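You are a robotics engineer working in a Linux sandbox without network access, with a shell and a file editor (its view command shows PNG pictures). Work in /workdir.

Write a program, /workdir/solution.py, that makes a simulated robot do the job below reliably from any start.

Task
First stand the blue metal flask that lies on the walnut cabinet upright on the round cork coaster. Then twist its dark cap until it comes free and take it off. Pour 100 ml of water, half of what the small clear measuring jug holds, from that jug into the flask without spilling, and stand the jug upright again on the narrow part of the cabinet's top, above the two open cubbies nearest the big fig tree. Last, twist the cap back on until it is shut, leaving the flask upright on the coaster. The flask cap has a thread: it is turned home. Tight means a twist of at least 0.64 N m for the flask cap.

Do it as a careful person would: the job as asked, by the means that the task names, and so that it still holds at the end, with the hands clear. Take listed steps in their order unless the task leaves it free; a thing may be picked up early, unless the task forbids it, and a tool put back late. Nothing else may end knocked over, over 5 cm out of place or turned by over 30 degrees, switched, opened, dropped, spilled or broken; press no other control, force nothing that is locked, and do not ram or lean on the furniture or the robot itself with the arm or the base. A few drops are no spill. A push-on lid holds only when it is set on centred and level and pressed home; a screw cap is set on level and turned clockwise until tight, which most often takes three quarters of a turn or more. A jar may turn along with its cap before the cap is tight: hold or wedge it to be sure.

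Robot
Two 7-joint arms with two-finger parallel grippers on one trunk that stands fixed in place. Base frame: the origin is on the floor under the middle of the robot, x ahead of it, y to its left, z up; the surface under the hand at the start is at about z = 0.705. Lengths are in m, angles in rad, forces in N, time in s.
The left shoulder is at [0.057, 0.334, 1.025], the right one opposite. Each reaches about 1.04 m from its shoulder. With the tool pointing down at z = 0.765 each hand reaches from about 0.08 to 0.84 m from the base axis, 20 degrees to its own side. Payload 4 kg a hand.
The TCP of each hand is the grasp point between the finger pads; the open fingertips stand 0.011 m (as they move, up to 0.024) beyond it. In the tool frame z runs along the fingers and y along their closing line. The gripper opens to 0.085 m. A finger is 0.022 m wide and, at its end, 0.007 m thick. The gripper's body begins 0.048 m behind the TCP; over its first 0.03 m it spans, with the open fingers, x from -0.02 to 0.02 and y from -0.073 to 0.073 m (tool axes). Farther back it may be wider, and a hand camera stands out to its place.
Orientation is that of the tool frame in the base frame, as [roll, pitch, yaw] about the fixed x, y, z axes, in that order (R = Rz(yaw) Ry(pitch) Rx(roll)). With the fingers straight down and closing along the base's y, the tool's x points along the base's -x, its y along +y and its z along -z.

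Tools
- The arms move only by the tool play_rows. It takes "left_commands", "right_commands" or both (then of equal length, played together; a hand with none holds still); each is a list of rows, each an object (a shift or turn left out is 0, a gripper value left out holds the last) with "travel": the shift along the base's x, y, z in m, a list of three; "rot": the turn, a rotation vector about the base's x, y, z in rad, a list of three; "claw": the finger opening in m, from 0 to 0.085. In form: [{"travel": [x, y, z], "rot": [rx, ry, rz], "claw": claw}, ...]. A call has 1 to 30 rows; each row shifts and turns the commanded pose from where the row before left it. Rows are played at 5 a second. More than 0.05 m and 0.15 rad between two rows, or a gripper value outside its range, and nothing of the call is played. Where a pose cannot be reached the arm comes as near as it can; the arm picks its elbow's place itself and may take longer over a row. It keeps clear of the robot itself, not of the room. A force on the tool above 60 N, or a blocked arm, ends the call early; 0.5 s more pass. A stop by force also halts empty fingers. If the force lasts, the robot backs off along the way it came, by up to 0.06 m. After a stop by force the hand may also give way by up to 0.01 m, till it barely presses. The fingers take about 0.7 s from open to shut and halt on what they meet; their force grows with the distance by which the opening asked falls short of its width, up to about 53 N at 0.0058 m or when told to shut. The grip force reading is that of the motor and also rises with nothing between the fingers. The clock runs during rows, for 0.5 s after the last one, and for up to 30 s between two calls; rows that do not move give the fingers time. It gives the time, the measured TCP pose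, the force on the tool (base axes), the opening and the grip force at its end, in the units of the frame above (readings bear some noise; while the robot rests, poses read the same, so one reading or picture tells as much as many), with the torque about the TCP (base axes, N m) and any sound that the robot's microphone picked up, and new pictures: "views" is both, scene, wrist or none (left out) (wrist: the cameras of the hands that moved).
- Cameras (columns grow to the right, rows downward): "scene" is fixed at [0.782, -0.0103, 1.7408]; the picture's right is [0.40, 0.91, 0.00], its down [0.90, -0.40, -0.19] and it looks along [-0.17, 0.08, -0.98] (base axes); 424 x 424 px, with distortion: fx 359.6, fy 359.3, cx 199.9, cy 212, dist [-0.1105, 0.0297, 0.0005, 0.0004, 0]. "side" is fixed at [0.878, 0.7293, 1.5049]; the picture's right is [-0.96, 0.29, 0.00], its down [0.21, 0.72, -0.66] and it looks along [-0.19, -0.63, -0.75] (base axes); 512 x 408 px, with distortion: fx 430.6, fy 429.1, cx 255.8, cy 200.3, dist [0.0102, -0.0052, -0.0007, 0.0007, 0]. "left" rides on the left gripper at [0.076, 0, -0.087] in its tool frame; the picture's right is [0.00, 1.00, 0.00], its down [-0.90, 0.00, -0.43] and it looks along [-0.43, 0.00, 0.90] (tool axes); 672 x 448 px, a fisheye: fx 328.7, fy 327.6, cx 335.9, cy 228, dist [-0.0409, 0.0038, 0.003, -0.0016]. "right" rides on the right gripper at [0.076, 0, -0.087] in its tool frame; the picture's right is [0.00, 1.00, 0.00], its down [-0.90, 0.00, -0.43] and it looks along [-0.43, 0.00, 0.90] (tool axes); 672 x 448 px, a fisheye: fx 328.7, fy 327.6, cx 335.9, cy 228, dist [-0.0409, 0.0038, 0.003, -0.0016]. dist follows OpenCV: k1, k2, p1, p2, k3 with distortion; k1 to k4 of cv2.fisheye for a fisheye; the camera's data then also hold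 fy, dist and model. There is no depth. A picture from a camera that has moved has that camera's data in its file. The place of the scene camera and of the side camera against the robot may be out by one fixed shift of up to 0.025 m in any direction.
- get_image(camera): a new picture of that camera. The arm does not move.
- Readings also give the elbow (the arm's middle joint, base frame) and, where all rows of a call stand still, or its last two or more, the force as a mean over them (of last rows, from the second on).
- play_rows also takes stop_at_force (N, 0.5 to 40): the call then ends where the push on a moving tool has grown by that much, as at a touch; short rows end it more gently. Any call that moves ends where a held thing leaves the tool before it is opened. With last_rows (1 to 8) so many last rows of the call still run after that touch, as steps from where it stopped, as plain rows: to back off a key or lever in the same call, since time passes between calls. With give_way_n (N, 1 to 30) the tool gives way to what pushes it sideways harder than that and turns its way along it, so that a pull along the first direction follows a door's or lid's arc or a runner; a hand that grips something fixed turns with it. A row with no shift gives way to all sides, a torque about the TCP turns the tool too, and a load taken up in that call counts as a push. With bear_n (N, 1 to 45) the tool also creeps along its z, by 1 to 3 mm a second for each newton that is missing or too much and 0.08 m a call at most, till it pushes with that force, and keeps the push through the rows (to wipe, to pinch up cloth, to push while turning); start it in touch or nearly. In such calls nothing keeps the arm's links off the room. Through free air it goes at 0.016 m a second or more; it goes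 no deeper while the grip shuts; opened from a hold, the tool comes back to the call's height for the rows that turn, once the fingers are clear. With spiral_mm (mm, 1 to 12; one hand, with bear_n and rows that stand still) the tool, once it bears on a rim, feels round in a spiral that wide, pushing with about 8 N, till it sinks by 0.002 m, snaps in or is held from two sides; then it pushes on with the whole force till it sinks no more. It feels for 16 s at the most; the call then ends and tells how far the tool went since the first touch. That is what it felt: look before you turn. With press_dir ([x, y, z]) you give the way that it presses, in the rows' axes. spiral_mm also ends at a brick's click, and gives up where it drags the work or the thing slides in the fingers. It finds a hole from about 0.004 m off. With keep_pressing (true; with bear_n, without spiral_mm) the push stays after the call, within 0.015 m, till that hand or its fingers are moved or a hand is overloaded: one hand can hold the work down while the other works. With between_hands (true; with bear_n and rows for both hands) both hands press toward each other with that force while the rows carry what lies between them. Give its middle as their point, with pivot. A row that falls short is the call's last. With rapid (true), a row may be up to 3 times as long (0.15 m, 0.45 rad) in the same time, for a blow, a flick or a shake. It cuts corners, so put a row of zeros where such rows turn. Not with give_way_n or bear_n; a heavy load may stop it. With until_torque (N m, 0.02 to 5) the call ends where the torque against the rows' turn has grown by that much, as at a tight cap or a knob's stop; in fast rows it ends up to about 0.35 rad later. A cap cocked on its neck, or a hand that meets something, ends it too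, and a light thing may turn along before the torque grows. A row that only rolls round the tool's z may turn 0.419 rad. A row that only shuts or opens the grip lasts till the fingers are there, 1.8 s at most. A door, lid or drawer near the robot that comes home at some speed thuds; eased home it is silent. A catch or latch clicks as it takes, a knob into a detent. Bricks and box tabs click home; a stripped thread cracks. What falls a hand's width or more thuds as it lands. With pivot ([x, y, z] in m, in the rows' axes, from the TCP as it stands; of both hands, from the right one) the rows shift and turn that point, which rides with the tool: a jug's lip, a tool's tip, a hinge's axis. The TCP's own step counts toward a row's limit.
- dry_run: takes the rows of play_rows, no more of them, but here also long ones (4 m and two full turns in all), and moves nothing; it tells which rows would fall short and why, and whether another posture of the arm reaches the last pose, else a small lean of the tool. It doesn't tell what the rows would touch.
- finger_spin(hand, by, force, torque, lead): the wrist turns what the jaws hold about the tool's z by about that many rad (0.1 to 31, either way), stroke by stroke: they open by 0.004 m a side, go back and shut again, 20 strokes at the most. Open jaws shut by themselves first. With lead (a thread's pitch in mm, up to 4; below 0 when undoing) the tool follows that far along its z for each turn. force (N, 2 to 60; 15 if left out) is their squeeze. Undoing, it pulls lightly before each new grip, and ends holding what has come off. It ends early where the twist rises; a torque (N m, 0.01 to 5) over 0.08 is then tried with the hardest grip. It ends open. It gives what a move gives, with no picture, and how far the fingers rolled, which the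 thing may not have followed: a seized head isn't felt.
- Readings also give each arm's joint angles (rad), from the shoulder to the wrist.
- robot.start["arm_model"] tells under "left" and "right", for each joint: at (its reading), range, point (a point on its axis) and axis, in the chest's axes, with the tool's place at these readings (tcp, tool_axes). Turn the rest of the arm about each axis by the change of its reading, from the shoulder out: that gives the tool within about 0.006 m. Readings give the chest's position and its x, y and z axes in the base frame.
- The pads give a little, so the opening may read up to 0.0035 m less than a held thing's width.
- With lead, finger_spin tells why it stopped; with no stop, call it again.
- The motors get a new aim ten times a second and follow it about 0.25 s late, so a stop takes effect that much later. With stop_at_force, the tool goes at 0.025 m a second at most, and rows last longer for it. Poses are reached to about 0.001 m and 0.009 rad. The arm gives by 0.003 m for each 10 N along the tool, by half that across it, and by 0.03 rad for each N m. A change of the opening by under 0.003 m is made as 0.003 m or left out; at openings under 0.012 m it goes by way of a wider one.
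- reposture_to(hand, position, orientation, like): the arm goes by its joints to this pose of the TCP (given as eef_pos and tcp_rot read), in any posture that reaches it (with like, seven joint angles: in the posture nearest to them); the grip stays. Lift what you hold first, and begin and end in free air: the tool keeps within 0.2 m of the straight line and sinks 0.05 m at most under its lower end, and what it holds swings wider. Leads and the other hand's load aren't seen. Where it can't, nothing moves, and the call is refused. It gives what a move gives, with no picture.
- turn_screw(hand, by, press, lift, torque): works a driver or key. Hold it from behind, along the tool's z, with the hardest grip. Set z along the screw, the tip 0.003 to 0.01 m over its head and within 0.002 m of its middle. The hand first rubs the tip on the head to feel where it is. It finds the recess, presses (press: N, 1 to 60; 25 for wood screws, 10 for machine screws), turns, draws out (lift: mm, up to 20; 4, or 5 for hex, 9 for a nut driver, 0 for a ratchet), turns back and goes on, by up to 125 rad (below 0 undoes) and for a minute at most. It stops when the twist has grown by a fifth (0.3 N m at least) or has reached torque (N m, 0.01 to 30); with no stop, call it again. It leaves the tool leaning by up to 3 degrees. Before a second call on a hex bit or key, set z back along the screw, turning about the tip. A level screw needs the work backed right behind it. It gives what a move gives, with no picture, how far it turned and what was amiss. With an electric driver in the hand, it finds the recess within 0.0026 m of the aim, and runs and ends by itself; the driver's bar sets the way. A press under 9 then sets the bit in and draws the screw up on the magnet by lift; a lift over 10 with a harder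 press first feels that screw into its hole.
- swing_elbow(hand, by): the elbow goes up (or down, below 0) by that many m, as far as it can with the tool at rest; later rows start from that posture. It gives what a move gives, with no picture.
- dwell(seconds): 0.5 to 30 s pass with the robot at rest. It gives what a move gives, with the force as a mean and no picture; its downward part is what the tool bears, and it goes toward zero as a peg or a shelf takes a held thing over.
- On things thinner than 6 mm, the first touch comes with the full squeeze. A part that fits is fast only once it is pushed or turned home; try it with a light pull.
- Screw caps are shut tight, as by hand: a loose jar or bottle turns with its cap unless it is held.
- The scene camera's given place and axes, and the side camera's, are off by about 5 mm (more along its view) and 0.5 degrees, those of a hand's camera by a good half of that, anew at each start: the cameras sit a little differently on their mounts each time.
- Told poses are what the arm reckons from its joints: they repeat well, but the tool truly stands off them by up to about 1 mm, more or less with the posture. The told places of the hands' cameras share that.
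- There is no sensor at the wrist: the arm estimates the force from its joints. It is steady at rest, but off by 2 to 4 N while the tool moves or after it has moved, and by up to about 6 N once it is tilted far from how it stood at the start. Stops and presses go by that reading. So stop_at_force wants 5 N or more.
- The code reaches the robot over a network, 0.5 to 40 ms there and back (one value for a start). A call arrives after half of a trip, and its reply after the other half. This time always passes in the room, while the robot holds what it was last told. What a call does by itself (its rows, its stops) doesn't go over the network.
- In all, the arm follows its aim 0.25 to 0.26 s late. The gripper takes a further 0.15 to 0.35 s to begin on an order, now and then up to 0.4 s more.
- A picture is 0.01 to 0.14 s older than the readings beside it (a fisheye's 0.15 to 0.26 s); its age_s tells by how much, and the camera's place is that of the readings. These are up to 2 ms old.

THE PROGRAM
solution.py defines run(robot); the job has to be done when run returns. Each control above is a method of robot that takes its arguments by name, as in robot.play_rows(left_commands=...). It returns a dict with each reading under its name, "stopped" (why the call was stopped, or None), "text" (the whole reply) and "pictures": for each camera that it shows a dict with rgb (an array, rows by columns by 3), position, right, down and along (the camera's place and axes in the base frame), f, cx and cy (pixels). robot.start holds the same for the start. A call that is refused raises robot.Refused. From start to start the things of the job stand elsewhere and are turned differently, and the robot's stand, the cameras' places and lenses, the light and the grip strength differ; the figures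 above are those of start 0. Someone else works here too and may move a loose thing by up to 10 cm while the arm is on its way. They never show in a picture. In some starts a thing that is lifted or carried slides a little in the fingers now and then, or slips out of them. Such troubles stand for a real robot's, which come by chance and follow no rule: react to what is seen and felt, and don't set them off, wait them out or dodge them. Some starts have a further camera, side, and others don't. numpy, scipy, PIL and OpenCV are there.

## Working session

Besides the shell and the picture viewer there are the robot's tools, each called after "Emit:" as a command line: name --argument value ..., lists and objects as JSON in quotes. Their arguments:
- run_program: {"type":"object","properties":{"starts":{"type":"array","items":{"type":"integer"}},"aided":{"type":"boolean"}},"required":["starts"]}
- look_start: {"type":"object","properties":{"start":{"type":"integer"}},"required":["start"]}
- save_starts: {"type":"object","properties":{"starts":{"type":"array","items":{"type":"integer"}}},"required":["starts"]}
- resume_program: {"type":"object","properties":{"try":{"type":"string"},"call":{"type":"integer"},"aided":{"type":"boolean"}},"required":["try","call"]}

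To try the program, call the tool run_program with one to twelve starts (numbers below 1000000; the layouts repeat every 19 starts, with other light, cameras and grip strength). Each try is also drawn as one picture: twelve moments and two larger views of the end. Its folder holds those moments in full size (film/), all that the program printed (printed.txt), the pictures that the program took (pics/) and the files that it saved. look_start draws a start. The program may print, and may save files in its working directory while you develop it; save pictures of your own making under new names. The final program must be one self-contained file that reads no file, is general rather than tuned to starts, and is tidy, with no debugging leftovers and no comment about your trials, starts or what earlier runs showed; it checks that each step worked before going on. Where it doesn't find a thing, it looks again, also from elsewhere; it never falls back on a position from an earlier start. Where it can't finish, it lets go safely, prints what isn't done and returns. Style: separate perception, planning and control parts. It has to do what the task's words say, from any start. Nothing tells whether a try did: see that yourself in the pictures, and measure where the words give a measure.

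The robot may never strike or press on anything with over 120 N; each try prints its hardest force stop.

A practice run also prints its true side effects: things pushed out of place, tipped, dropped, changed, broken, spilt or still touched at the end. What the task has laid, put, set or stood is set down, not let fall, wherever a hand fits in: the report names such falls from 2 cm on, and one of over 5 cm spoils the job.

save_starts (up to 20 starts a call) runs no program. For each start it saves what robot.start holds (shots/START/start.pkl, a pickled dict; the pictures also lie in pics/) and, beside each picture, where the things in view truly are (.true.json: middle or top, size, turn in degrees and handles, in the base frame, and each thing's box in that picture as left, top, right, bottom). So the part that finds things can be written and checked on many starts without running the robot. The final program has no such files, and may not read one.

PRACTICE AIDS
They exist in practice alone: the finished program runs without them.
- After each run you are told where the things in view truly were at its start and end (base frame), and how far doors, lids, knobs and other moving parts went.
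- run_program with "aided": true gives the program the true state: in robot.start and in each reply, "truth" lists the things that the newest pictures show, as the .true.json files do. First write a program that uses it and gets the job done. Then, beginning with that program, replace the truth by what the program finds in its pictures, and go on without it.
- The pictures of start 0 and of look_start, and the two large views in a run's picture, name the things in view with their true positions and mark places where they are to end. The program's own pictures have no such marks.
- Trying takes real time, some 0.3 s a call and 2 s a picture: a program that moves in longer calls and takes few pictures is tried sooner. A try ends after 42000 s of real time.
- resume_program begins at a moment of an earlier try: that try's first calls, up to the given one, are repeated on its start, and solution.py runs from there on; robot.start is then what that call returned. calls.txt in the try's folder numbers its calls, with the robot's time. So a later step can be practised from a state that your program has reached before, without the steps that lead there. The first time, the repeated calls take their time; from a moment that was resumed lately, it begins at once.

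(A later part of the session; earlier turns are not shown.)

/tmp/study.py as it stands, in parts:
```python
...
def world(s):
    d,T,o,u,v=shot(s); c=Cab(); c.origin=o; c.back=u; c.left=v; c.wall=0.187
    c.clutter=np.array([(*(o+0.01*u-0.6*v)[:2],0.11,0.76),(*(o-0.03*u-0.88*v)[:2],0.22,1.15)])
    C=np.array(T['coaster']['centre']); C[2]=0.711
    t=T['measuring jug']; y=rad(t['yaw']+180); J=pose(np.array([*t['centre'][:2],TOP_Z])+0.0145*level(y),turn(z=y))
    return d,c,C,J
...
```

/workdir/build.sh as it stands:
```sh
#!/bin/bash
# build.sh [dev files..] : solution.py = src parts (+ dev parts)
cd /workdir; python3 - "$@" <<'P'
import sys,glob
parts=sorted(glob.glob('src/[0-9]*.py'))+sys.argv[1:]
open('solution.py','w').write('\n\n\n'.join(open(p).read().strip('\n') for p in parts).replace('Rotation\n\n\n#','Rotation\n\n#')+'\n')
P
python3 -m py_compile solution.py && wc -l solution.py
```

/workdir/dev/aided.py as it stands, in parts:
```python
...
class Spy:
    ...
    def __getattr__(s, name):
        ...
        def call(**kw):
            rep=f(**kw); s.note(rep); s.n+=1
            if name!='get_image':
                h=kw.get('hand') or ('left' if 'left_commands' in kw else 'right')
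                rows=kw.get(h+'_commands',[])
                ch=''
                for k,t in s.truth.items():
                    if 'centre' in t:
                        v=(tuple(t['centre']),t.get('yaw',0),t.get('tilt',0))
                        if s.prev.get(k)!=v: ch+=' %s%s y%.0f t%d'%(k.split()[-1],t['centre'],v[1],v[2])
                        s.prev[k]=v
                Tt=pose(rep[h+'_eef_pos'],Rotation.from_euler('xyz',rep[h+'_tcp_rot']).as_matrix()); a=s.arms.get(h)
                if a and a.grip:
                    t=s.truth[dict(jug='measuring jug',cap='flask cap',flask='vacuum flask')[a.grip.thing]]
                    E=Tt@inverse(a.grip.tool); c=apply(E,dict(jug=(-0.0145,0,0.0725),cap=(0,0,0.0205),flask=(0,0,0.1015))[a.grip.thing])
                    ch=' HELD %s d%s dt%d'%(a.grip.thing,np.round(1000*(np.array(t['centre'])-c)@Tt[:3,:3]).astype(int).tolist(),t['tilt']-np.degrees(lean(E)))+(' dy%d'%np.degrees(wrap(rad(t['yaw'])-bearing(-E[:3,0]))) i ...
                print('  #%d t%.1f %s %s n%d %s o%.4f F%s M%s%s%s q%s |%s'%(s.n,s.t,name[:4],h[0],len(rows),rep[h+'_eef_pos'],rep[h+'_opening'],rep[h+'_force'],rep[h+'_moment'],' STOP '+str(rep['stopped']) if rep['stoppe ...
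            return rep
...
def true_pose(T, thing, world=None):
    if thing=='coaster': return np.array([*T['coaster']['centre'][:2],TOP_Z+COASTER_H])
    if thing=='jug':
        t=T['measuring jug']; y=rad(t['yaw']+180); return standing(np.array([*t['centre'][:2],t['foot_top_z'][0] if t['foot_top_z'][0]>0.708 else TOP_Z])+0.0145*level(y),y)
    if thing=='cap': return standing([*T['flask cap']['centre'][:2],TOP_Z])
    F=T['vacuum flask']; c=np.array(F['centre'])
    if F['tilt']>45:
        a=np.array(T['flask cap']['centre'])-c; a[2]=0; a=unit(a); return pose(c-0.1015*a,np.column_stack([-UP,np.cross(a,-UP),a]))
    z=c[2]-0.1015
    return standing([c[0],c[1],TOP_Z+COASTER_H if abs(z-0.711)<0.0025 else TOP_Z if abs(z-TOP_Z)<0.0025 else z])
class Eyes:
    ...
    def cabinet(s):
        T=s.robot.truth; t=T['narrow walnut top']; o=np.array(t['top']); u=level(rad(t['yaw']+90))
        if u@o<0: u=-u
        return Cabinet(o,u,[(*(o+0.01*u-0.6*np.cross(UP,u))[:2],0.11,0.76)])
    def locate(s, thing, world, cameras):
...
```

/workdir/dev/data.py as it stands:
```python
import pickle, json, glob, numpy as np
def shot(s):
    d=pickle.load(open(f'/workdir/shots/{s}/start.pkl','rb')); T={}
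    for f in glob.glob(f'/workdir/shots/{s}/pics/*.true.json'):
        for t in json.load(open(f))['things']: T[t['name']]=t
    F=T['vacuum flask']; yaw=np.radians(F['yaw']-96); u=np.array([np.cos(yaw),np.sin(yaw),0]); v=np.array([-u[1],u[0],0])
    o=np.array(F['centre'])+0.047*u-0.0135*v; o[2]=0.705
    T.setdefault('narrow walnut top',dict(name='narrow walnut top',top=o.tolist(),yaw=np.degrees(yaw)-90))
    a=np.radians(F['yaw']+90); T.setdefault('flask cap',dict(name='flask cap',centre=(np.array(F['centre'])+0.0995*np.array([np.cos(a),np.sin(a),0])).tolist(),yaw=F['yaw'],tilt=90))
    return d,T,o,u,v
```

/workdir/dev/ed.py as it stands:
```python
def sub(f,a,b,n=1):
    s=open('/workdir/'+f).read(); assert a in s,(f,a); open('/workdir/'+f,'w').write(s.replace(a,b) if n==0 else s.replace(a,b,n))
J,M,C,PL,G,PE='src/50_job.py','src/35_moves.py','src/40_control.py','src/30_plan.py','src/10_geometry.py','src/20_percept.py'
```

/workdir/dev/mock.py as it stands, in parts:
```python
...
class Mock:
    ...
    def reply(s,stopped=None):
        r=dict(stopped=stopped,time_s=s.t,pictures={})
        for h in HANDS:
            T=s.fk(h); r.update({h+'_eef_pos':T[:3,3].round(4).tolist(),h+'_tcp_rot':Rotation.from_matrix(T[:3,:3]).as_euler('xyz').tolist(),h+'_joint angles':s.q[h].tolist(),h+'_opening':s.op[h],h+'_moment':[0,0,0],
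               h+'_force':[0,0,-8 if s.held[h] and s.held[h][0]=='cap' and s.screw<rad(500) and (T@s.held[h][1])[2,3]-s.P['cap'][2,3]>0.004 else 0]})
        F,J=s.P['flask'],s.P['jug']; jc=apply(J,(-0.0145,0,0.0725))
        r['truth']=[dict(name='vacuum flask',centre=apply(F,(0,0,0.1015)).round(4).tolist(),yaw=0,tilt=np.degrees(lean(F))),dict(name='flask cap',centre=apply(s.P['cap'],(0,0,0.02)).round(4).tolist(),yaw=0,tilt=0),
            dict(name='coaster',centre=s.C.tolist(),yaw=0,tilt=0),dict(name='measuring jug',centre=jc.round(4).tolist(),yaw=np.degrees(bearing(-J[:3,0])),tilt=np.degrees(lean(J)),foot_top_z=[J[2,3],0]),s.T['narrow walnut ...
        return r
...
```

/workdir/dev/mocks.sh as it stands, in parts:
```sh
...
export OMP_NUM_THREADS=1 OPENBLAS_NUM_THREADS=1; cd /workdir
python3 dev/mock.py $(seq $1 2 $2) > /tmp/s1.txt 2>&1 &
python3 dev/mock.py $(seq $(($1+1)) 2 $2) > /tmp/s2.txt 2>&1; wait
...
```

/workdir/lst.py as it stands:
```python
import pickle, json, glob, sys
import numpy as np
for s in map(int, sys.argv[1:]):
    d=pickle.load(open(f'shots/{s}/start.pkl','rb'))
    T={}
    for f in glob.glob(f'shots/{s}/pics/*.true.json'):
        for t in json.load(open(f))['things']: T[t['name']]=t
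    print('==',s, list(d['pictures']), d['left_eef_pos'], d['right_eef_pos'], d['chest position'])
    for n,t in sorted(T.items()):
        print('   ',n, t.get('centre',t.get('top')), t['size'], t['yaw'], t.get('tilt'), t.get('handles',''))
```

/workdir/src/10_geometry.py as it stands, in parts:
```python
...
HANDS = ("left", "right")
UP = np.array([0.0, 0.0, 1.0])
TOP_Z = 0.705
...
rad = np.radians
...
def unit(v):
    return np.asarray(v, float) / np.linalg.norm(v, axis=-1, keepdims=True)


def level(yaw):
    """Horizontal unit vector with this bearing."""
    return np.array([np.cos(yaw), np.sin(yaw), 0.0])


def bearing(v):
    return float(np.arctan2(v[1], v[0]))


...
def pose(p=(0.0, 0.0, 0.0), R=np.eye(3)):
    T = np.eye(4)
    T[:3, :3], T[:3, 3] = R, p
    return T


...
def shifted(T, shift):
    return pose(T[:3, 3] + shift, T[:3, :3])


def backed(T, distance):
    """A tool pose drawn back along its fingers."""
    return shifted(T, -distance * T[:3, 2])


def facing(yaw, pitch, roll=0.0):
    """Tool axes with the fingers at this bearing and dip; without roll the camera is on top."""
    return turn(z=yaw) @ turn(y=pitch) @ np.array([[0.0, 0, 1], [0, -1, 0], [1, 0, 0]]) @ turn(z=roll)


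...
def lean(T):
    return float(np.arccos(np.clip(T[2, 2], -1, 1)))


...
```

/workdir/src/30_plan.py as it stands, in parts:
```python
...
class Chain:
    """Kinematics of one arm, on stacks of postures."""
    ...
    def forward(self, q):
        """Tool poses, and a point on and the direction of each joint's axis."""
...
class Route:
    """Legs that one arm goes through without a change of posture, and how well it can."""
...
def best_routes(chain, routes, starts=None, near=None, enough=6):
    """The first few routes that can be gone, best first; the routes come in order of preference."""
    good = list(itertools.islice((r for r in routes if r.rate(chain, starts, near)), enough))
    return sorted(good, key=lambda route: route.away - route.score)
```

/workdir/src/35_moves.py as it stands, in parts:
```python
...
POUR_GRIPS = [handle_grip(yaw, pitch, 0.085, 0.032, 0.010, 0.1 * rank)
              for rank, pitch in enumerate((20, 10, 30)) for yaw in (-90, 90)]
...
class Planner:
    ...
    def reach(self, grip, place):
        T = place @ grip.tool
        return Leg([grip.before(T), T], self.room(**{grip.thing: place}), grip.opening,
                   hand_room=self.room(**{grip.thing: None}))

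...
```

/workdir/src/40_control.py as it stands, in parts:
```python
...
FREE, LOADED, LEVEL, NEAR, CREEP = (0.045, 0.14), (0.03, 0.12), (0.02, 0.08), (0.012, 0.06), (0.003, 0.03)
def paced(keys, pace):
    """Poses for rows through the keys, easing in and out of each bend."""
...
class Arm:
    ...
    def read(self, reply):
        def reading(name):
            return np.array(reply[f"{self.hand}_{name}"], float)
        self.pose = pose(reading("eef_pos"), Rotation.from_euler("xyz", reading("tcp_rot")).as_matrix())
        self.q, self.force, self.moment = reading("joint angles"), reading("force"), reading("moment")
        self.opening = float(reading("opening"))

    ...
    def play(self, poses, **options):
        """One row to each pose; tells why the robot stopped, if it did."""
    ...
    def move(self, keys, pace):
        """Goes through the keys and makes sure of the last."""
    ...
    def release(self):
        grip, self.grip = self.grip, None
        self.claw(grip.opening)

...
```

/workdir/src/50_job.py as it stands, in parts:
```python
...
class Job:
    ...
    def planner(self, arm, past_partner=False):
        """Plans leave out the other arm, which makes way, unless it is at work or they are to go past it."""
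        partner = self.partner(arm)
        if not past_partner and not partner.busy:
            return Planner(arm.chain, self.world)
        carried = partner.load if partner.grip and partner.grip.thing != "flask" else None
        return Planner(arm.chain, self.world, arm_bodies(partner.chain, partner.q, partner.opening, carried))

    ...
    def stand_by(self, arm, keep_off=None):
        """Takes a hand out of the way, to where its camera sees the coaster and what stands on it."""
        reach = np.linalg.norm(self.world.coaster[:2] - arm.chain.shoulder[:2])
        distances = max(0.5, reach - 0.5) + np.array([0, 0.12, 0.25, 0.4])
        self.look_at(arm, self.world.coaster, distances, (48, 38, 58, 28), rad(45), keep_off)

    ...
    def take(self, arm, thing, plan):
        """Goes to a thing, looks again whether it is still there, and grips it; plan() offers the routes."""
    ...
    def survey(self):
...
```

```bash
cd /workdir && for s in 39 47 48 42 50 53 56; do echo == $s; grep -E "^pull|^turned" runs/013_start$s/printed.txt | cut -c1-60| tr '\n' ';'; echo; done; cut -c1-210 runs/013_start39/printed.txt | sed -n '26,50p'; tail -5 runs/013_start39/calls.txt | cut -c1-400
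```

```text
== 39
pull 0.00029999999999996696 -5.2 -0.006522222222222096;pull 9.999999999998899e-05 -6.3 -0.006533333333333169;pull 0.0 -3.1 -0.007744444444444221;turned 400.0;
== 47
pull 0.0 -2.1 -0.005244444444444385;turned 175.0;
== 48
pull 0.00010000000000010001 -3.9999999999999996 -0.006244444;turned 175.0;
== 42
pull 9.999999999998899e-05 -5.3 -0.006322222222222118;pull 0.00019999999999997797 -6.3 -0.006133333333333213;pull 0.0010999999999999899 -5.7 -0.005044444444444185;pull -9.999999999998899e-05 -2.8 0.0015444444444446814;turned 500.00000000000006;
== 50
pull 0.0011999999999999789 -12.5 -0.0038000000000000256;pull 0.0010999999999999899 -10.5 -0.0037000000000000366;pull 0.0012999999999999678 -11.7 -0.0030000000000000027;pull 0.0017000000000000348 -12.2 -0.0023999999999999577;pull 0.0 -4.1 0.0018000000000000238;turned 540.0;
== 53
pull 0.0018000000000000238 -8.6 -0.0035999999999999366;pull 0.0016000000000000458 -8.6 -0.0039000000000000146;pull 0.0014000000000000679 -9.1 -0.0034999999999999476;pull 0.0015000000000000568 -10.0 -0.0034999999999999476;pull -9.999999999998899e-05 -0.5 0.0019000000000000128;turned 540.0;
== 56
pull 0.0010000000000000009 -9.4 -0.0040999999999999925;pull 0.0016000000000000458 -10.399999999999999 -0.0033999999;pull 0.0016000000000000458 -11.9 -0.0028000000000000247;pull 0.0025000000000000577 -8.9 -0.0021999999999999797;pull 9.999999999998899e-05 -4.2 0.0010000000000000009;turned 540.0;
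  #26 t65.0 play r n7 [0.744, -0.0788, 0.7914] o0.0853 F[-0.3, -3.0, -4.3] M[-0.08, -0.71, 0.53] q[-0.09, 1.65, -1.06, 1.72, -0.04, -1.54, 1.08] |
  look 6 locate flask ['right']
  #28 t67.6 play r n10 [0.8418, -0.0737, 0.7701] o0.0853 F[-1.4, -2.8, -3.7] M[-0.1, -0.65, 0.56] q[-0.05, 1.68, -1.06, 1.37, -0.04, -1.22, 1.08] |
  #29 t69.4 play r n1 [0.842, -0.0742, 0.7712] o0.0648 F[-1.8, -3.4, -3.9] M[-0.08, -0.6, 0.59] q[-0.05, 1.68, -1.06, 1.37, -0.04, -1.22, 1.08] |
  #30 t72.5 play l n7 [0.7987, -0.0176, 0.987] o0.0853 F[1.1, 1.8, 1.9] M[-0.04, 0.38, -0.09] q[0.09, 0.94, -0.48, 0.94, -0.12, 0.66, 0.73] | flask[0.842, -0.074, 0.813] y-108 t0
  look 7 locate flask ['left']
  #32 t75.5 play l n12 [0.8415, -0.0753, 0.9153] o0.0853 F[-0.9, 1.6, 3.0] M[-0.08, 0.25, 0.11] q[0.23, 1.17, -0.42, 0.65, -0.1, 0.69, 0.7] | flask[0.841, -0.074, 0.812] y-108 t0 cap[0.841, -0.074, 0.912] y-108
  #33 t77.3 play l n1 [0.8418, -0.0753, 0.9158] o0.0657 F[-1.2, 1.4, 2.2] M[0.01, 0.36, 0.14] q[0.23, 1.17, -0.41, 0.64, -0.09, 0.7, 0.7] | flask[0.842, -0.074, 0.812] y-108 t0 cap[0.842, -0.074, 0.912] y-108 t
  #34 t79.3 play l n7 [0.8406, -0.0751, 0.9166] o0.0657 F[-0.7, 1.4, 0.7] M[0.14, 0.69, -0.34] q[0.76, 1.16, 0.55, 0.65, -0.09, 0.72, -0.6] | HELD cap d[0, 0, -1] dt0 | flask[0.839, -0.075, 0.813] y-95 t1 cap[0
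  #35 t80.6 play l n1 [0.8413, -0.075, 0.9164] o0.0853 F[1.9, 1.9, 0.6] M[-0.08, 0.41, -0.28] q[0.76, 1.16, 0.55, 0.66, -0.09, 0.71, -0.61] | flask[0.838, -0.074, 0.813] y-95 t1 cap[0.839, -0.074, 0.913] y-58 t
  #36 t82.6 play l n7 [0.841, -0.0757, 0.9171] o0.0853 F[0.1, 1.1, 1.2] M[-0.09, 0.39, 0.06] q[0.22, 1.17, -0.47, 0.65, -0.02, 0.69, 0.66] |
  #37 t84.4 play l n1 [0.8416, -0.0757, 0.9177] o0.0657 F[-2.9, 0.7, 4.4] M[0.09, 0.33, 0.2] q[0.22, 1.17, -0.48, 0.65, -0.02, 0.69, 0.67] | flask[0.839, -0.074, 0.813] y-95 t1 cap[0.841, -0.074, 0.913] y-58 t1
  #38 t86.5 play l n7 [0.8418, -0.074, 0.9183] o0.0657 F[0.5, 0.4, 2.8] M[0.22, 0.6, -0.07] q[0.74, 1.15, 0.47, 0.65, 0.03, 0.71, -0.66] | HELD cap d[-2, 0, -1] dt0 | flask[0.839, -0.074, 0.813] y-94 t1 cap[0.8
  #39 t87.6 play l n1 [0.8419, -0.0749, 0.917] o0.0853 F[1.6, 1.4, 0.5] M[-0.2, 0.52, -0.04] q[0.74, 1.15, 0.47, 0.66, 0.03, 0.7, -0.66] | flask[0.839, -0.075, 0.813] y-95 t1 cap[0.841, -0.075, 0.914] y-8 t1
  #40 t89.6 play l n7 [0.8414, -0.0749, 0.9177] o0.0853 F[0.1, 0.6, 1.7] M[0.07, 0.38, 0.11] q[0.22, 1.17, -0.47, 0.65, -0.02, 0.69, 0.67] |
  #41 t91.4 play l n1 [0.8412, -0.0751, 0.9178] o0.0657 F[0.4, 0.2, 2.9] M[-0.11, 0.42, 0.01] q[0.22, 1.17, -0.48, 0.65, -0.02, 0.69, 0.67] | coaster[0.845, -0.075, 0.708] y179 t0
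  #42 t94.1 play l n7 [0.8419, -0.0749, 0.9185] o0.0657 F[2.2, 1.7, 1.5] M[0.3, 0.51, -0.17] q[0.74, 1.15, 0.47, 0.64, 0.04, 0.72, -0.66] | HELD cap d[-1, -1, -1] dt0 | cap[0.841, -0.074, 0.914] y42 t1
  #43 t95.4 play l n1 [0.8418, -0.076, 0.9186] o0.0853 F[1.7, 1.2, 0.4] M[-0.17, 0.46, -0.16] q[0.74, 1.15, 0.46, 0.65, 0.03, 0.71, -0.66] | cap[0.841, -0.075, 0.914] y42 t1
  #44 t97.5 play l n7 [0.842, -0.0759, 0.9191] o0.0853 F[-0.5, 1.4, 0.0] M[-0.04, 0.12, 0.16] q[0.22, 1.17, -0.47, 0.64, -0.02, 0.7, 0.66] | flask[0.839, -0.074, 0.813] y-95 t1 cap[0.841, -0.074, 0.914] y42 t1
  #45 t99.4 play l n1 [0.8417, -0.0758, 0.9186] o0.0659 F[0.2, 1.6, 0.8] M[0.0, 0.17, 0.02] q[0.22, 1.17, -0.47, 0.64, -0.02, 0.7, 0.66] |
  #46 t101.3 play l n7 [0.8419, -0.0748, 0.919] o0.0659 F[1.0, 2.3, 0.4] M[0.11, 0.26, -0.2] q[0.74, 1.16, 0.47, 0.64, 0.04, 0.73, -0.66] | HELD cap d[0, -1, -1] dt0 | flask[0.839, -0.075, 0.813] y-95 t1 coaste
  #47 t102.8 play l n4 [0.8422, -0.0755, 0.9192] o0.0659 F[3.2, 1.6, -4.8] M[0.04, 0.17, -0.19] q[0.74, 1.16, 0.47, 0.64, 0.04, 0.73, -0.66] | HELD cap d[-1, 0, -1] dt0 | cap[0.841, -0.075, 0.915] y92 t1
pull 0.00029999999999996696 -5.2 -0.006522222222222096
  #48 t104.1 play l n4 [0.8422, -0.076, 0.9189] o0.0659 F[2.1, 2.5, 0.9] M[0.17, 0.32, 0.03] q[0.74, 1.16, 0.47, 0.64, 0.04, 0.72, -0.66] | HELD cap d[0, -1, -1] dt0 | flask[0.84, -0.076, 0.813] y-95 t1
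  #49 t106.0 play l n1 [0.8414, -0.0759, 0.9188] o0.0853 F[0.5, 0.8, 1.5] M[-0.13, 0.5, -0.2] q[0.74, 1.15, 0.46, 0.66, 0.03, 0.7, -0.66] | flask[0.839, -0.076, 0.813] y-95 t1
64 134.7 s play_rows
65 136.6 s play_rows
66 138.7 s play_rows
67 140.0 s play_rows
68 142.2 s play_rows
```

```bash
cd /workdir && for s in 39 42 47 48 50 51 53 56; do echo == $s; grep -E "HELD" runs/013_start$s/printed.txt | sed -E 's/^ *#([0-9]+) t([0-9.]+) .* o(0\.[0-9]+) .*HELD ([a-z]+) d(\[[^]]*\]) (dt-?[0-9]+)( dy-?[0-9]+)?.*/\2 \4 \5 \6\7;/' | tr -d ',' | tr '\n' ' ' | cut -c1-2500; echo; done
```

```text
== 39
34.0 flask [1 -1 1] dt0; 36.8 flask [-12 0 3] dt0; 37.9 flask [-12 0 4] dt0; 40.9 flask [-12 0 4] dt0; 41.8 flask [-12 0 3] dt0; 43.4 flask [-13 -1 3] dt0; 79.3 cap [0 0 -1] dt0; 86.5 cap [-2 0 -1] dt0; 94.1 cap [-1 -1 -1] dt0; 101.3 cap [0 -1 -1] dt0; 102.8 cap [-1 0 -1] dt0; 104.1 cap [0 -1 -1] dt0; 112.5 cap [0 0 0] dt0; 121.0 cap [0 0 -1] dt0; 122.3 cap [-1 0 -1] dt0; 123.6 cap [-1 0 -1] dt0; 131.4 cap [-1 0 -1] dt0; 138.7 cap [1 -1 -1] dt0; 140.0 cap [1 -1 -1] dt0; 142.2 cap [0 -1 -1] dt0; 

== 42
32.6 jug [-22 2 15] dt18 dy0; 34.4 jug [-6 2 5] dt3 dy0; 36.0 jug [-1 2 2] dt0 dy0; 67.5 flask [1 -1 6] dt-2; 70.7 flask [1 0 6] dt4; 71.7 flask [1 0 6] dt4; 74.8 flask [-4 0 5] dt4; 76.3 flask [-4 0 6] dt3; 90.5 flask [1 0 1] dt0; 91.6 flask [0 0 1] dt0; 94.8 flask [1 0 1] dt0; 96.4 flask [1 0 1] dt0; 140.0 cap [1 -1 0] dt0; 148.7 cap [-1 0 -1] dt0; 157.2 cap [-1 0 0] dt0; 165.8 cap [0 0 0] dt0; 167.1 cap [0 -1 0] dt0; 168.5 cap [0 0 -1] dt0; 177.9 cap [-1 0 -2] dt0; 186.3 cap [0 -1 0] dt0; 187.7 cap [0 0 0] dt0; 189.0 cap [0 -1 0] dt0; 196.5 cap [-1 0 -1] dt0; 204.4 cap [0 0 0] dt0; 205.8 cap [-1 0 0] dt0; 207.1 cap [0 -1 0] dt0; 215.3 cap [-2 0 0] dt0; 224.3 cap [-1 -1 -1] dt0; 225.7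 cap [-2 0 0] dt0; 227.4 cap [-1 -1 -1] dt0; 229.7 cap [-2 0 -1] dt0; 231.3 cap [-2 0 -1] dt0; 238.4 cap [-1 -1 -1] dt0; 241.5 cap [-2 0 -1] dt0; 243.0 cap [-2 -1 -1] dt0; 267.6 jug [-1 1 4] dt1 dy0; 275.9 jug [-2 1 3] dt2 dy1; 279.9 jug [-6 2 4] dt2 dy3; 283.8 jug [-5 2 4] dt2 dy1; 295.0 jug [-5 1 3] dt2 dy2; 297.1 jug [-5 2 3] dt2 dy1; 303.9 jug [-6 2 3] dt2 dy1; 305.5 jug [-4 1 3] dt0 dy1; 321.0 cap [-1 0 2] dt0; 337.8 cap [-1 0 2] dt0; 341.5 cap [-1 0 1] dt0; 

== 47
23.6 flask [1 0 3] dt-1; 25.2 flask [1 0 2] dt2; 26.2 flask [1 0 3] dt2; 29.4 flask [1 1 3] dt2; 31.0 flask [1 1 3] dt2; 65.2 cap [-2 0 1] dt0; 71.8 cap [-3 1 -1] dt0; 78.3 cap [-3 0 -1] dt0; 85.3 cap [-2 0 -1] dt0; 91.9 cap [-3 0 -1] dt0; 93.2 cap [-2 1 -1] dt0; 95.5 cap [-3 0 -1] dt0; 

== 48
34.3 flask [2 -1 0] dt0; 37.0 flask [0 -1 0] dt0; 38.1 flask [1 -1 0] dt0; 41.1 flask [1 -1 0] dt0; 42.6 flask [1 -2 -1] dt0; 72.3 cap [-1 -2 2] dt0; 79.2 cap [1 -2 1] dt0; 86.1 cap [0 -2 3] dt0; 92.5 cap [0 -2 3] dt0; 99.3 cap [1 -2 3] dt0; 106.2 cap [2 -2 3] dt0; 113.0 cap [1 -2 4] dt0; 114.4 cap [1 -3 3] dt0; 116.6 cap [1 -2 3] dt0; 

== 50
46.3 flask [0 1 0] dt0; 47.2 flask [0 1 -1] dt0; 48.7 flask [0 1 -1] dt0; 51.6 flask [0 0 0] dt0; 53.1 flask [0 0 -1] dt0; 81.3 flask [0 1 0] dt0; 86.2 flask [0 0 0] dt0; 92.1 flask [0 1 0] dt0; 93.6 flask [0 1 0] dt0; 107.4 cap [-1 0 1] dt0; 116.3 cap [-2 0 1] dt0; 117.6 cap [-2 0 1] dt0; 118.9 cap [-1 0 1] dt0; 128.2 cap [-1 0 2] dt0; 129.6 cap [-2 0 2] dt0; 130.9 cap [-2 0 2] dt0; 139.8 cap [-3 0 2] dt0; 141.1 cap [-2 0 2] dt0; 142.4 cap [-1 -1 2] dt0; 151.5 cap [-2 0 2] dt0; 152.8 cap [-2 0 2] dt0; 154.1 cap [-2 0 2] dt0; 163.0 cap [-3 0 3] dt0; 164.3 cap [-2 0 3] dt0; 166.0 cap [-2 0 3] dt0; 169.0 cap [-2 0 2] dt0; 170.5 cap [-1 1 2] dt0; 173.0 cap [-1 0 2] dt0; 176.7 cap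 [-2 0 2] dt0; 180.6 cap [-3 1 2] dt0; 187.1 flask [0 1 0] dt0; 192.2 flask [0 0 1] dt0; 197.9 flask [0 1 0] dt0; 199.4 flask [1 1 0] dt0; 208.2 cap [-2 0 2] dt0; 211.2 cap [-3 0 3] dt0; 212.7 cap [-2 0 2] dt0; 236.5 jug [-2 0 5] dt1 dy-1; 246.0 jug [-1 0 6] dt1 dy-1; 249.5 jug [-2 0 5] dt1 dy0; 253.2 jug [0 0 5] dt2 dy-1; 257.0 jug [-1 1 6] dt1 dy0; 261.1 jug [-1 0 5] dt1 dy0; 264.3 jug [-1 0 6] dt1 dy0; 265.8 jug [-1 1 6] dt0 dy0; 281.6 cap [0 0 0] dt0; 287.0 cap [-1 1 0] dt0; 306.8 flask [0 0 0] dt0; 308.9 flask [0 0 0] dt0; 310.6 flask [0 1 1] dt0; 312.1 flask [1 1 0] dt0; 315.0 cap [-1 0 0] dt0; 319.2 cap [0 1 0] dt0; 323.5 cap [1 0 0] dt0; 327.7 cap [0 0 0] dt0; 329.7 cap [-1 0 0] dt0; 333.1 cap [-1 0 0] dt0; 334.4 cap [-1 0 0] dt0; 336.9 cap [0 0 0] dt0; 341.7 cap [0 0 0] dt0; 353.0 cap [-1 0 1] dt0; 364.5 cap [-2 0 1] dt0; 376.1 cap [-3 0 2] dt0; 388.5 cap [-5 0 3] dt0; 396.6 cap [-3 0 4] dt0; 

== 51
38.1 flask [4 -1 12] dt-5; 41.0 flask [1 -2 10] dt12; 42.0 flask [2 -2 11] dt12; 45.1 flask [2 -3 11] dt11; 46.7 flask [1 -2 11] dt11; 

== 53
39.8 flask [0 -1 1] dt0; 43.0 flask [0 0 0] dt0; 44.0 flask [0 0 0] dt0; 47.1 flask [0 0 0] dt0; 48.6 flask [0 0 -1] dt0; 84.8 cap [0 1 0] dt0; 94.0 cap [-1 0 1] dt0; 95.4 cap [0 1 1] dt0; 96.7 cap [0 1 0] dt0; 106.3 cap [-1 0 0] dt0; 107.7 cap [-1 1 0] dt0; 109.0 cap [-1 0 0] dt0; 118.1 cap [0 0 1] dt1; 119.5 cap [-1 0 2] dt0; 120.8 cap [-1 1 1] dt1; 130.4 cap [-1 1 1] dt0; 131.8 cap [-1 1 1] dt0; 133.1 cap [-1 1 1] dt0; 142.2 cap [0 0 1] dt0; 143.5 cap [-1 1 1] dt0; 145.2 cap [-1 0 2] dt0; 148.2 cap [0 0 1] dt0; 149.7 cap [0 0 2] dt0; 156.9 cap [-1 1 2] dt0; 159.9 cap [-1 1 1] dt0; 161.4 cap [0 1 1] dt0; 202.7 jug [2 0 0] dt0 dy-1; 204.5 jug [1 1 0] dt0 dy-1; 206.0 jug [2 0 1] dt0 dy-1; 222.0 jug [-1 0 5] dt1 dy1; 230.2 jug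 [-2 0 5] dt1 dy1; 234.0 jug [-2 0 4] dt2 dy2; 237.9 jug [-2 0 4] dt2 dy1; 250.4 jug [-2 0 5] dt2 dy2; 253.8 jug [-2 1 5] dt1 dy1; 259.8 jug [-2 1 4] dt1 dy1; 261.3 jug [-1 1 4] dt0 dy1; 280.2 cap [-2 0 1] dt0; 300.8 cap [-2 0 1] dt0; 302.9 cap [-2 1 0] dt0; 305.8 cap [-2 1 1] dt0; 307.1 cap [-3 1 0] dt0; 309.3 cap [-3 0 0] dt0; 313.8 cap [-2 1 1] dt0; 325.0 cap [-1 0 3] dt0; 335.7 cap [0 1 4] dt0; 347.1 cap [-1 0 4] dt0; 357.6 cap [-1 0 4] dt0; 365.8 cap [-3 1 5] dt0; 

== 56
39.5 flask [1 -2 0] dt0; 42.5 flask [-1 -2 0] dt0; 43.5 flask [-1 -2 -1] dt0; 46.6 flask [-1 -1 0] dt0; 48.1 flask [-1 -2 -1] dt0; 86.0 cap [0 0 3] dt0; 95.4 cap [1 0 2] dt1; 96.8 cap [1 0 2] dt1; 98.1 cap [1 0 3] dt1; 107.5 cap [0 0 1] dt1; 108.9 cap [0 -1 2] dt1; 110.2 cap [0 -1 2] dt1; 119.3 cap [0 0 2] dt1; 120.7 cap [0 0 3] dt1; 122.0 cap [0 -1 2] dt1; 131.3 cap [0 0 2] dt0; 132.6 cap [-1 0 2] dt0; 133.9 cap [-1 0 1] dt0; 143.3 cap [-1 0 2] dt1; 144.7 cap [-1 0 2] dt1; 146.4 cap [0 -1 2] dt1; 149.6 cap [-1 -2 1] dt1; 151.1 cap [-1 -1 0] dt1; 158.2 cap [-1 -1 1] dt1; 161.2 cap [-1 -1 2] dt1; 162.8 cap [-2 0 1] dt1; 194.1 jug [-19 1 10] dt2 dy0; 200.0 jug [-22 0 9] dt2 dy2; 203.9 jug [-22 0 9] dt2 dy2; 207.9 jug [-23 0 9] dt2 dy1; 212.8 jug [-22 1 10] dt3 dy1; 216.0 jug [-22 0 8] dt-1 dy2; 217.1 jug [-22 0 5] dt-1 dy4; 221.2 jug [-22 -1 11] dt1 dy1; 222.6 jug [-21 0 10] dt2 dy1; 226.6 jug [-22 0 10] dt1 dy1; 228.5 jug [-22 -1 9] dt-1 dy1; 229.7 jug [-20 -1 9] dt-1 dy2; 
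```

```bash
cd /workdir && cat > dev/torque.py <<'P'
import sys,re,glob; sys.path.insert(0,'/workdir/dev')
from data import shot
for f in ('src/00_head','src/10_geometry','src/30_plan'): exec(open(f'/workdir/{f}.py').read())
d=shot(0)[0]; ch={h:Chain(d,h) for h in HANDS}
def tau(h,q):
    T,p,a=(x[0] for x in ch[h].forward(np.array([q])))
    S,E,W=p[1],p[3],p[5]; z=T[:3,2]; u=unit(E-S); f=unit(W-E)
    M=[(1.1636,S+0.0996*u),(1.1636,S+0.328*u),(0.93,E+0.0755*f),(0.678,E+0.272*f),(0.678,W+0.0455*z),(0.5,W+0.136*z),(1.1,W+0.23*z)]
    lev=lambda x,j: np.cross(x-p[j],-UP)@a[j]
    return [sum(9.81*m*lev(x,j) for m,x in M[k:]) for j,k in ((1,0),(2,1),(3,2),(4,3),(5,4))],[lev(T[:3,3],j) for j in (1,2,3,4,5)]
if __name__=='__main__':
  for f in sorted(glob.glob('/workdir/runs/01[23]*/printed.txt')):
    L=open(f).read().splitlines()
    for i,l in enumerate(L):
        if l.startswith('pull'):
            w,df,lag=map(float,l.split()[1:]); m=L[i-1]; h='left' if ' play l' in m else 'right'
            q=eval(re.search(r' q(\[.*?\])',m)[1]); F=eval(re.search(r' F(\[.*?\])',m)[1]); t,lv=tau(h,q)
            print(f[14:25],h[0],'tg %.1f lever %.2f dF %.1f F %.1f tot %.1f / %.1f lag %.1f w %.1f'%(t[0],lv[0],df,F[2],t[0]-df*lv[0],t[0]-F[2]*lv[0],lag*1e3,w*1e3),np.round(t[1:],1))
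P
python3 dev/torque.py; grep -n "t2[12][0-9]\." runs/013_start56/calls.txt; cat runs/013_start56/calls.txt | sed -n '100,116p'
```

```text
012_start19 l tg 19.5 lever 0.46 dF -11.4 F -11.3 tot 24.7 / 24.7 lag -2.2 w 4.4 [-9.   4.9  0.7  2.7]
012_start19 l tg 19.5 lever 0.46 dF -8.8 F -8.3 tot 23.5 / 23.3 lag -1.7 w 4.3 [-9.   4.9  0.6  2.7]
012_start19 l tg 19.4 lever 0.45 dF -9.6 F -11.1 tot 23.8 / 24.5 lag -1.3 w 4.2 [-9.1  4.9  0.7  2.7]
012_start19 l tg 19.3 lever 0.45 dF -1.6 F -0.6 tot 20.0 / 19.6 lag 1.9 w 0.0 [-9.   4.9  0.7  2.7]
012_start21 l tg 27.5 lever 0.72 dF -9.4 F -10.9 tot 34.2 / 35.3 lag -3.3 w 2.8 [-5.   9.3 -1.6  1. ]
012_start21 l tg 27.6 lever 0.72 dF -11.5 F -12.5 tot 35.9 / 36.6 lag -3.6 w 1.7 [-4.7  9.5 -1.7  0.9]
012_start21 l tg 27.5 lever 0.72 dF -9.5 F -12.3 tot 34.3 / 36.4 lag -2.8 w 2.3 [-4.9  9.4 -1.6  1. ]
012_start21 l tg 27.5 lever 0.72 dF -10.0 F -12.1 tot 34.8 / 36.3 lag -2.9 w 1.5 [-4.5  9.6 -1.7  0.9]
012_start21 l tg 27.5 lever 0.72 dF -1.0 F -4.2 tot 28.2 / 30.5 lag 2.2 w 0.0 [-4.7  9.6 -1.7  1. ]
012_start24 l tg 29.5 lever 0.81 dF -8.8 F -4.7 tot 36.7 / 33.3 lag -2.1 w 3.6 [-4.  10.  -1.4  1.5]
012_start24 l tg 29.6 lever 0.81 dF -8.2 F -5.6 tot 36.2 / 34.1 lag -2.2 w 3.0 [-3.9 10.1 -1.4  1.5]
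012_start24 l tg 29.5 lever 0.81 dF -5.4 F -4.3 tot 33.9 / 33.0 lag -1.9 w 3.2 [-3.8 10.2 -1.4  1.4]
012_start24 l tg 29.5 lever 0.81 dF -6.6 F -5.7 tot 34.9 / 34.1 lag -1.6 w 3.6 [-3.7 10.3 -1.4  1.5]
012_start24 l tg 29.5 lever 0.81 dF -2.0 F -0.7 tot 31.1 / 30.1 lag 2.0 w 0.0 [-3.8 10.2 -1.4  1.5]
013_start39 l tg 30.1 lever 0.85 dF -5.2 F -4.8 tot 34.5 / 34.2 lag -6.5 w 0.3 [-3.4 10.4 -1.   1.9]
013_start39 l tg 30.1 lever 0.85 dF -6.3 F -5.3 tot 35.4 / 34.6 lag -6.5 w 0.1 [-3.4 10.4 -1.   1.9]
013_start39 l tg 30.0 lever 0.85 dF -3.1 F -2.6 tot 32.7 / 32.3 lag -7.7 w 0.0 [-3.5 10.4 -1.   1.9]
013_start42 l tg 30.1 lever 0.87 dF -5.3 F -5.6 tot 34.7 / 35.0 lag -6.3 w 0.1 [-2.3 11.2 -1.3  1.1]
013_start42 l tg 30.0 lever 0.87 dF -6.3 F -6.2 tot 35.5 / 35.5 lag -6.1 w 0.2 [-2.8 11.1 -1.2  1.3]
013_start42 l tg 30.0 lever 0.87 dF -5.7 F -5.9 tot 35.0 / 35.2 lag -5.0 w 1.1 [-3.  10.9 -1.2  1.3]
013_start42 l tg 30.0 lever 0.87 dF -2.8 F -1.6 tot 32.4 / 31.4 lag 1.5 w -0.1 [-3.2 11.  -1.2  1.4]
013_start47 l tg 31.5 lever 0.93 dF -2.1 F -3.1 tot 33.4 / 34.4 lag -5.2 w 0.0 [-1.4 11.8 -1.   2. ]
013_start48 l tg 31.2 lever 0.92 dF -4.0 F -6.1 tot 34.9 / 36.8 lag -6.2 w 0.1 [-4.9  8.8 -0.2  2.9]
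013_start50 r tg 27.2 lever 0.67 dF -12.5 F -9.8 tot 35.6 / 33.8 lag -3.8 w 1.2 [4.9 8.8 1.6 0.5]
013_start50 r tg 27.3 lever 0.67 dF -10.5 F -8.2 tot 34.3 / 32.7 lag -3.7 w 1.1 [4.8 8.9 1.6 0.5]
013_start50 r tg 27.2 lever 0.67 dF -11.7 F -9.6 tot 35.1 / 33.7 lag -3.0 w 1.3 [4.9 8.8 1.6 0.5]
013_start50 r tg 27.2 lever 0.67 dF -12.2 F -9.4 tot 35.4 / 33.5 lag -2.4 w 1.7 [4.9 8.8 1.5 0.6]
013_start50 r tg 27.3 lever 0.67 dF -4.1 F -0.6 tot 30.0 / 27.7 lag 1.8 w 0.0 [4.8 8.8 1.6 0.5]
013_start53 l tg 29.2 lever 0.77 dF -8.6 F -7.7 tot 35.9 / 35.2 lag -3.6 w 1.8 [-3.9  9.8 -1.8  1. ]
013_start53 l tg 29.2 lever 0.77 dF -8.6 F -6.6 tot 35.9 / 34.3 lag -3.9 w 1.6 [-4.   9.8 -1.8  1.1]
013_start53 l tg 29.2 lever 0.78 dF -9.1 F -6.0 tot 36.3 / 33.9 lag -3.5 w 1.4 [-3.9  9.9 -1.8  1. ]
013_start53 l tg 29.2 lever 0.78 dF -10.0 F -8.4 tot 37.0 / 35.8 lag -3.5 w 1.5 [-3.8 10.  -1.8  1.1]
013_start53 l tg 29.2 lever 0.78 dF -0.5 F -0.2 tot 29.6 / 29.3 lag 1.9 w -0.1 [-3.8 10.  -1.8  1.1]
013_start56 l tg 27.4 lever 0.72 dF -9.4 F -6.9 tot 34.1 / 32.4 lag -4.1 w 1.0 [-4.9  9.4 -1.7  0.9]
013_start56 l tg 27.4 lever 0.72 dF -10.4 F -7.6 tot 34.9 / 32.8 lag -3.4 w 1.6 [-4.8  9.5 -1.7  1. ]
013_start56 l tg 27.5 lever 0.72 dF -11.9 F -8.0 tot 36.1 / 33.3 lag -2.8 w 1.6 [-4.6  9.6 -1.7  0.9]
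013_start56 l tg 27.4 lever 0.72 dF -8.9 F -5.8 tot 33.7 / 31.5 lag -2.2 w 2.5 [-4.9  9.5 -1.7  1. ]
013_start56 l tg 27.3 lever 0.72 dF -4.2 F -1.2 tot 30.4 / 28.2 lag 1.0 w 0.1 [-4.7  9.6 -1.7  1. ]
100 203.9 s play_rows
101 203.9 s get_image
102 203.9 s get_image
103 207.9 s play_rows
104 212.8 s play_rows
105 212.8 s get_image
106 212.8 s get_image
107 216.0 s play_rows
108 217.1 s play_rows
109 221.2 s play_rows
110 222.6 s play_rows
111 226.6 s play_rows
112 226.7 s get_image
113 226.7 s get_image
114 228.5 s play_rows
115 229.7 s play_rows
```

```bash
cd /workdir
python3 - <<'P'
import sys; sys.path.insert(0,'dev')
from ed import *
sub('dev/aided.py',"""T=s.robot.truth; t=T['narrow walnut top']; o=np.array(t['top']); u=level(rad(t['yaw']+90))
        if u@o<0: u=-u
""","""T=s.robot.truth; F=T['vacuum flask']; u=level(rad(F['yaw']-96)); o=np.array([*F['centre'][:2],TOP_Z])+0.047*u-0.0135*np.cross(UP,u)
""")
sub('dev/aided.py',"""    if F['tilt']>45:
        a=np.array(T['flask cap']['centre'])-c; a[2]=0; a=unit(a);""","""    if F['tilt']>45:
        a=level(rad(F['yaw']+90));""")
sub('dev/aided.py',"""    if thing=='cap': return""","""    if thing=='cap' and 'flask cap' not in T: return None
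    if thing=='cap': return""")
sub('dev/aided.py',"if a and a.grip:","if a and a.grip and 'flask cap' in s.truth:")
sub('dev/aided.py',"""                print('  #%d""","""                if a and rows: ch=' lag%s'%np.round(1000*(Tt[:3,3]-a.aim[:3,3]-sum(np.array(r.get('travel',[0,0,0.])) for r in rows))).astype(int).tolist()+ch
                print('  #%d""")
sub('dev/mock.py',"yaw=0,tilt=np.degrees(lean(F)))","yaw=np.degrees(bearing(F[:3,2]))-90,tilt=np.degrees(lean(F)))")
P
cat > dev/e6.py <<'P'
def tau(ch,q,W=0):
    T,p,a=(x[0] for x in ch.forward(np.array([q])))
    S,E,Wr=p[1],p[3],p[5]; z=T[:3,2]; u=unit(E-S); f=unit(Wr-E)
    M=[(1.1636,S+0.0996*u),(1.1636,S+0.328*u),(0.93,E+0.0755*f),(0.678,E+0.272*f),(0.678,Wr+0.0455*z),(0.5,Wr+0.136*z),(1.1,Wr+0.23*z)]
    lev=lambda x: np.cross(x-p[1],-UP)@a[1]
    return sum(9.81*m*lev(x) for m,x in M),lev(T[:3,3])
def exp(self):
    self.survey(); arm=self.arms['right']; pl=self.planner(arm)
    self.stand_by(self.arms['left'])
    def probe(tag,T0,head):
        for r in (0.75,0.82,0.86,0.89,0.92,0.95,0.98):
            p=arm.chain.shoulder+r*level(head); p[2]=T0[2,3]
            if (p-self.world.cabinet.origin)@self.world.cabinet.back>0.09: break
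            T=pose(p,T0[:3,:3]); arm.play(paced([arm.aim,T],LEVEL)); f0=arm.force[2]; l0=arm.pose[2,3]-arm.aim[2,3]
            t0=self.robot.t; arm.play(paced([arm.aim,shifted(T,0.05*UP)],NEAR)); f1=arm.force[2]; l1=arm.pose[2,3]-T[2,3]-0.05; t1=self.robot.t
            print('PROBE',tag,r,'tg %.1f lever %.2f'%tau(arm.chain,arm.q),'out lag %.1f F %.1f; up lag %.1f F %.1f in %.1f s'%(l0*1e3,f0,l1*1e3,f1,t1-t0))
            arm.play(paced([arm.aim,T],NEAR))
    route=self.take(arm,'jug',lambda: best_routes(arm.chain,(Route([self.planner(arm).reach(g,self.world.jug)],g.cost,grip=g) for g in POUR_GRIPS)))
    home=arm.aim
    arm.move([shifted(home,0.02*UP-0.05*self.world.cabinet.back)],NEAR); arm.move([shifted(arm.aim,0.17*UP)],LEVEL)
    head=rad(25); T0=pose(arm.aim[:3,3],facing(head,rad(20)))
    probe('jug',T0,head)
    arm.play(paced([arm.aim,shifted(home,0.19*UP),home],LEVEL)); arm.release(); arm.move([backed(home,0.1),shifted(backed(home,0.1),0.2*UP)],LEVEL)
    probe('empty',T0,head)
Job.run=exp
P
./build.sh dev/aided.py dev/e6.py; python3 lst.py 1 9 10 13 | grep -E "==|jug"
```

```text
1379 solution.py
== 1 ['scene', 'right', 'left', 'side'] [0.4753, 0.2636, 1.0367] [0.498, -0.2161, 1.0153] [-0.0, -0.0, 1.0248]
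    measuring jug [0.822, -0.241, 0.777] [0.173, 0.12, 0.145] -17.0 0 [[0.899, -0.264, 0.785]]
== 9 ['scene', 'right', 'left', 'side'] [0.4863, 0.2426, 1.0162] [0.4964, -0.2225, 1.0601] [-0.0001, -0.0001, 1.0247]
    measuring jug [0.854, -0.18, 0.777] [0.173, 0.12, 0.145] 13.0 0 [[0.933, -0.162, 0.785]]
== 10 ['scene', 'right', 'left', 'side'] [0.4972, 0.2195, 0.9797] [0.5294, -0.1228, 1.0071] [0.0001, 0.0001, 1.0248]
    measuring jug [0.892, -0.175, 0.777] [0.173, 0.12, 0.145] 21.0 0 [[0.967, -0.147, 0.785]]
== 13 ['scene', 'right', 'left', 'side'] [0.5106, 0.1844, 1.0317] [0.4894, -0.2365, 0.9924] [-0.0001, 0.0, 1.0247]
    measuring jug [0.842, -0.205, 0.777] [0.173, 0.12, 0.145] -28.0 0 [[0.913, -0.242, 0.785]]
```

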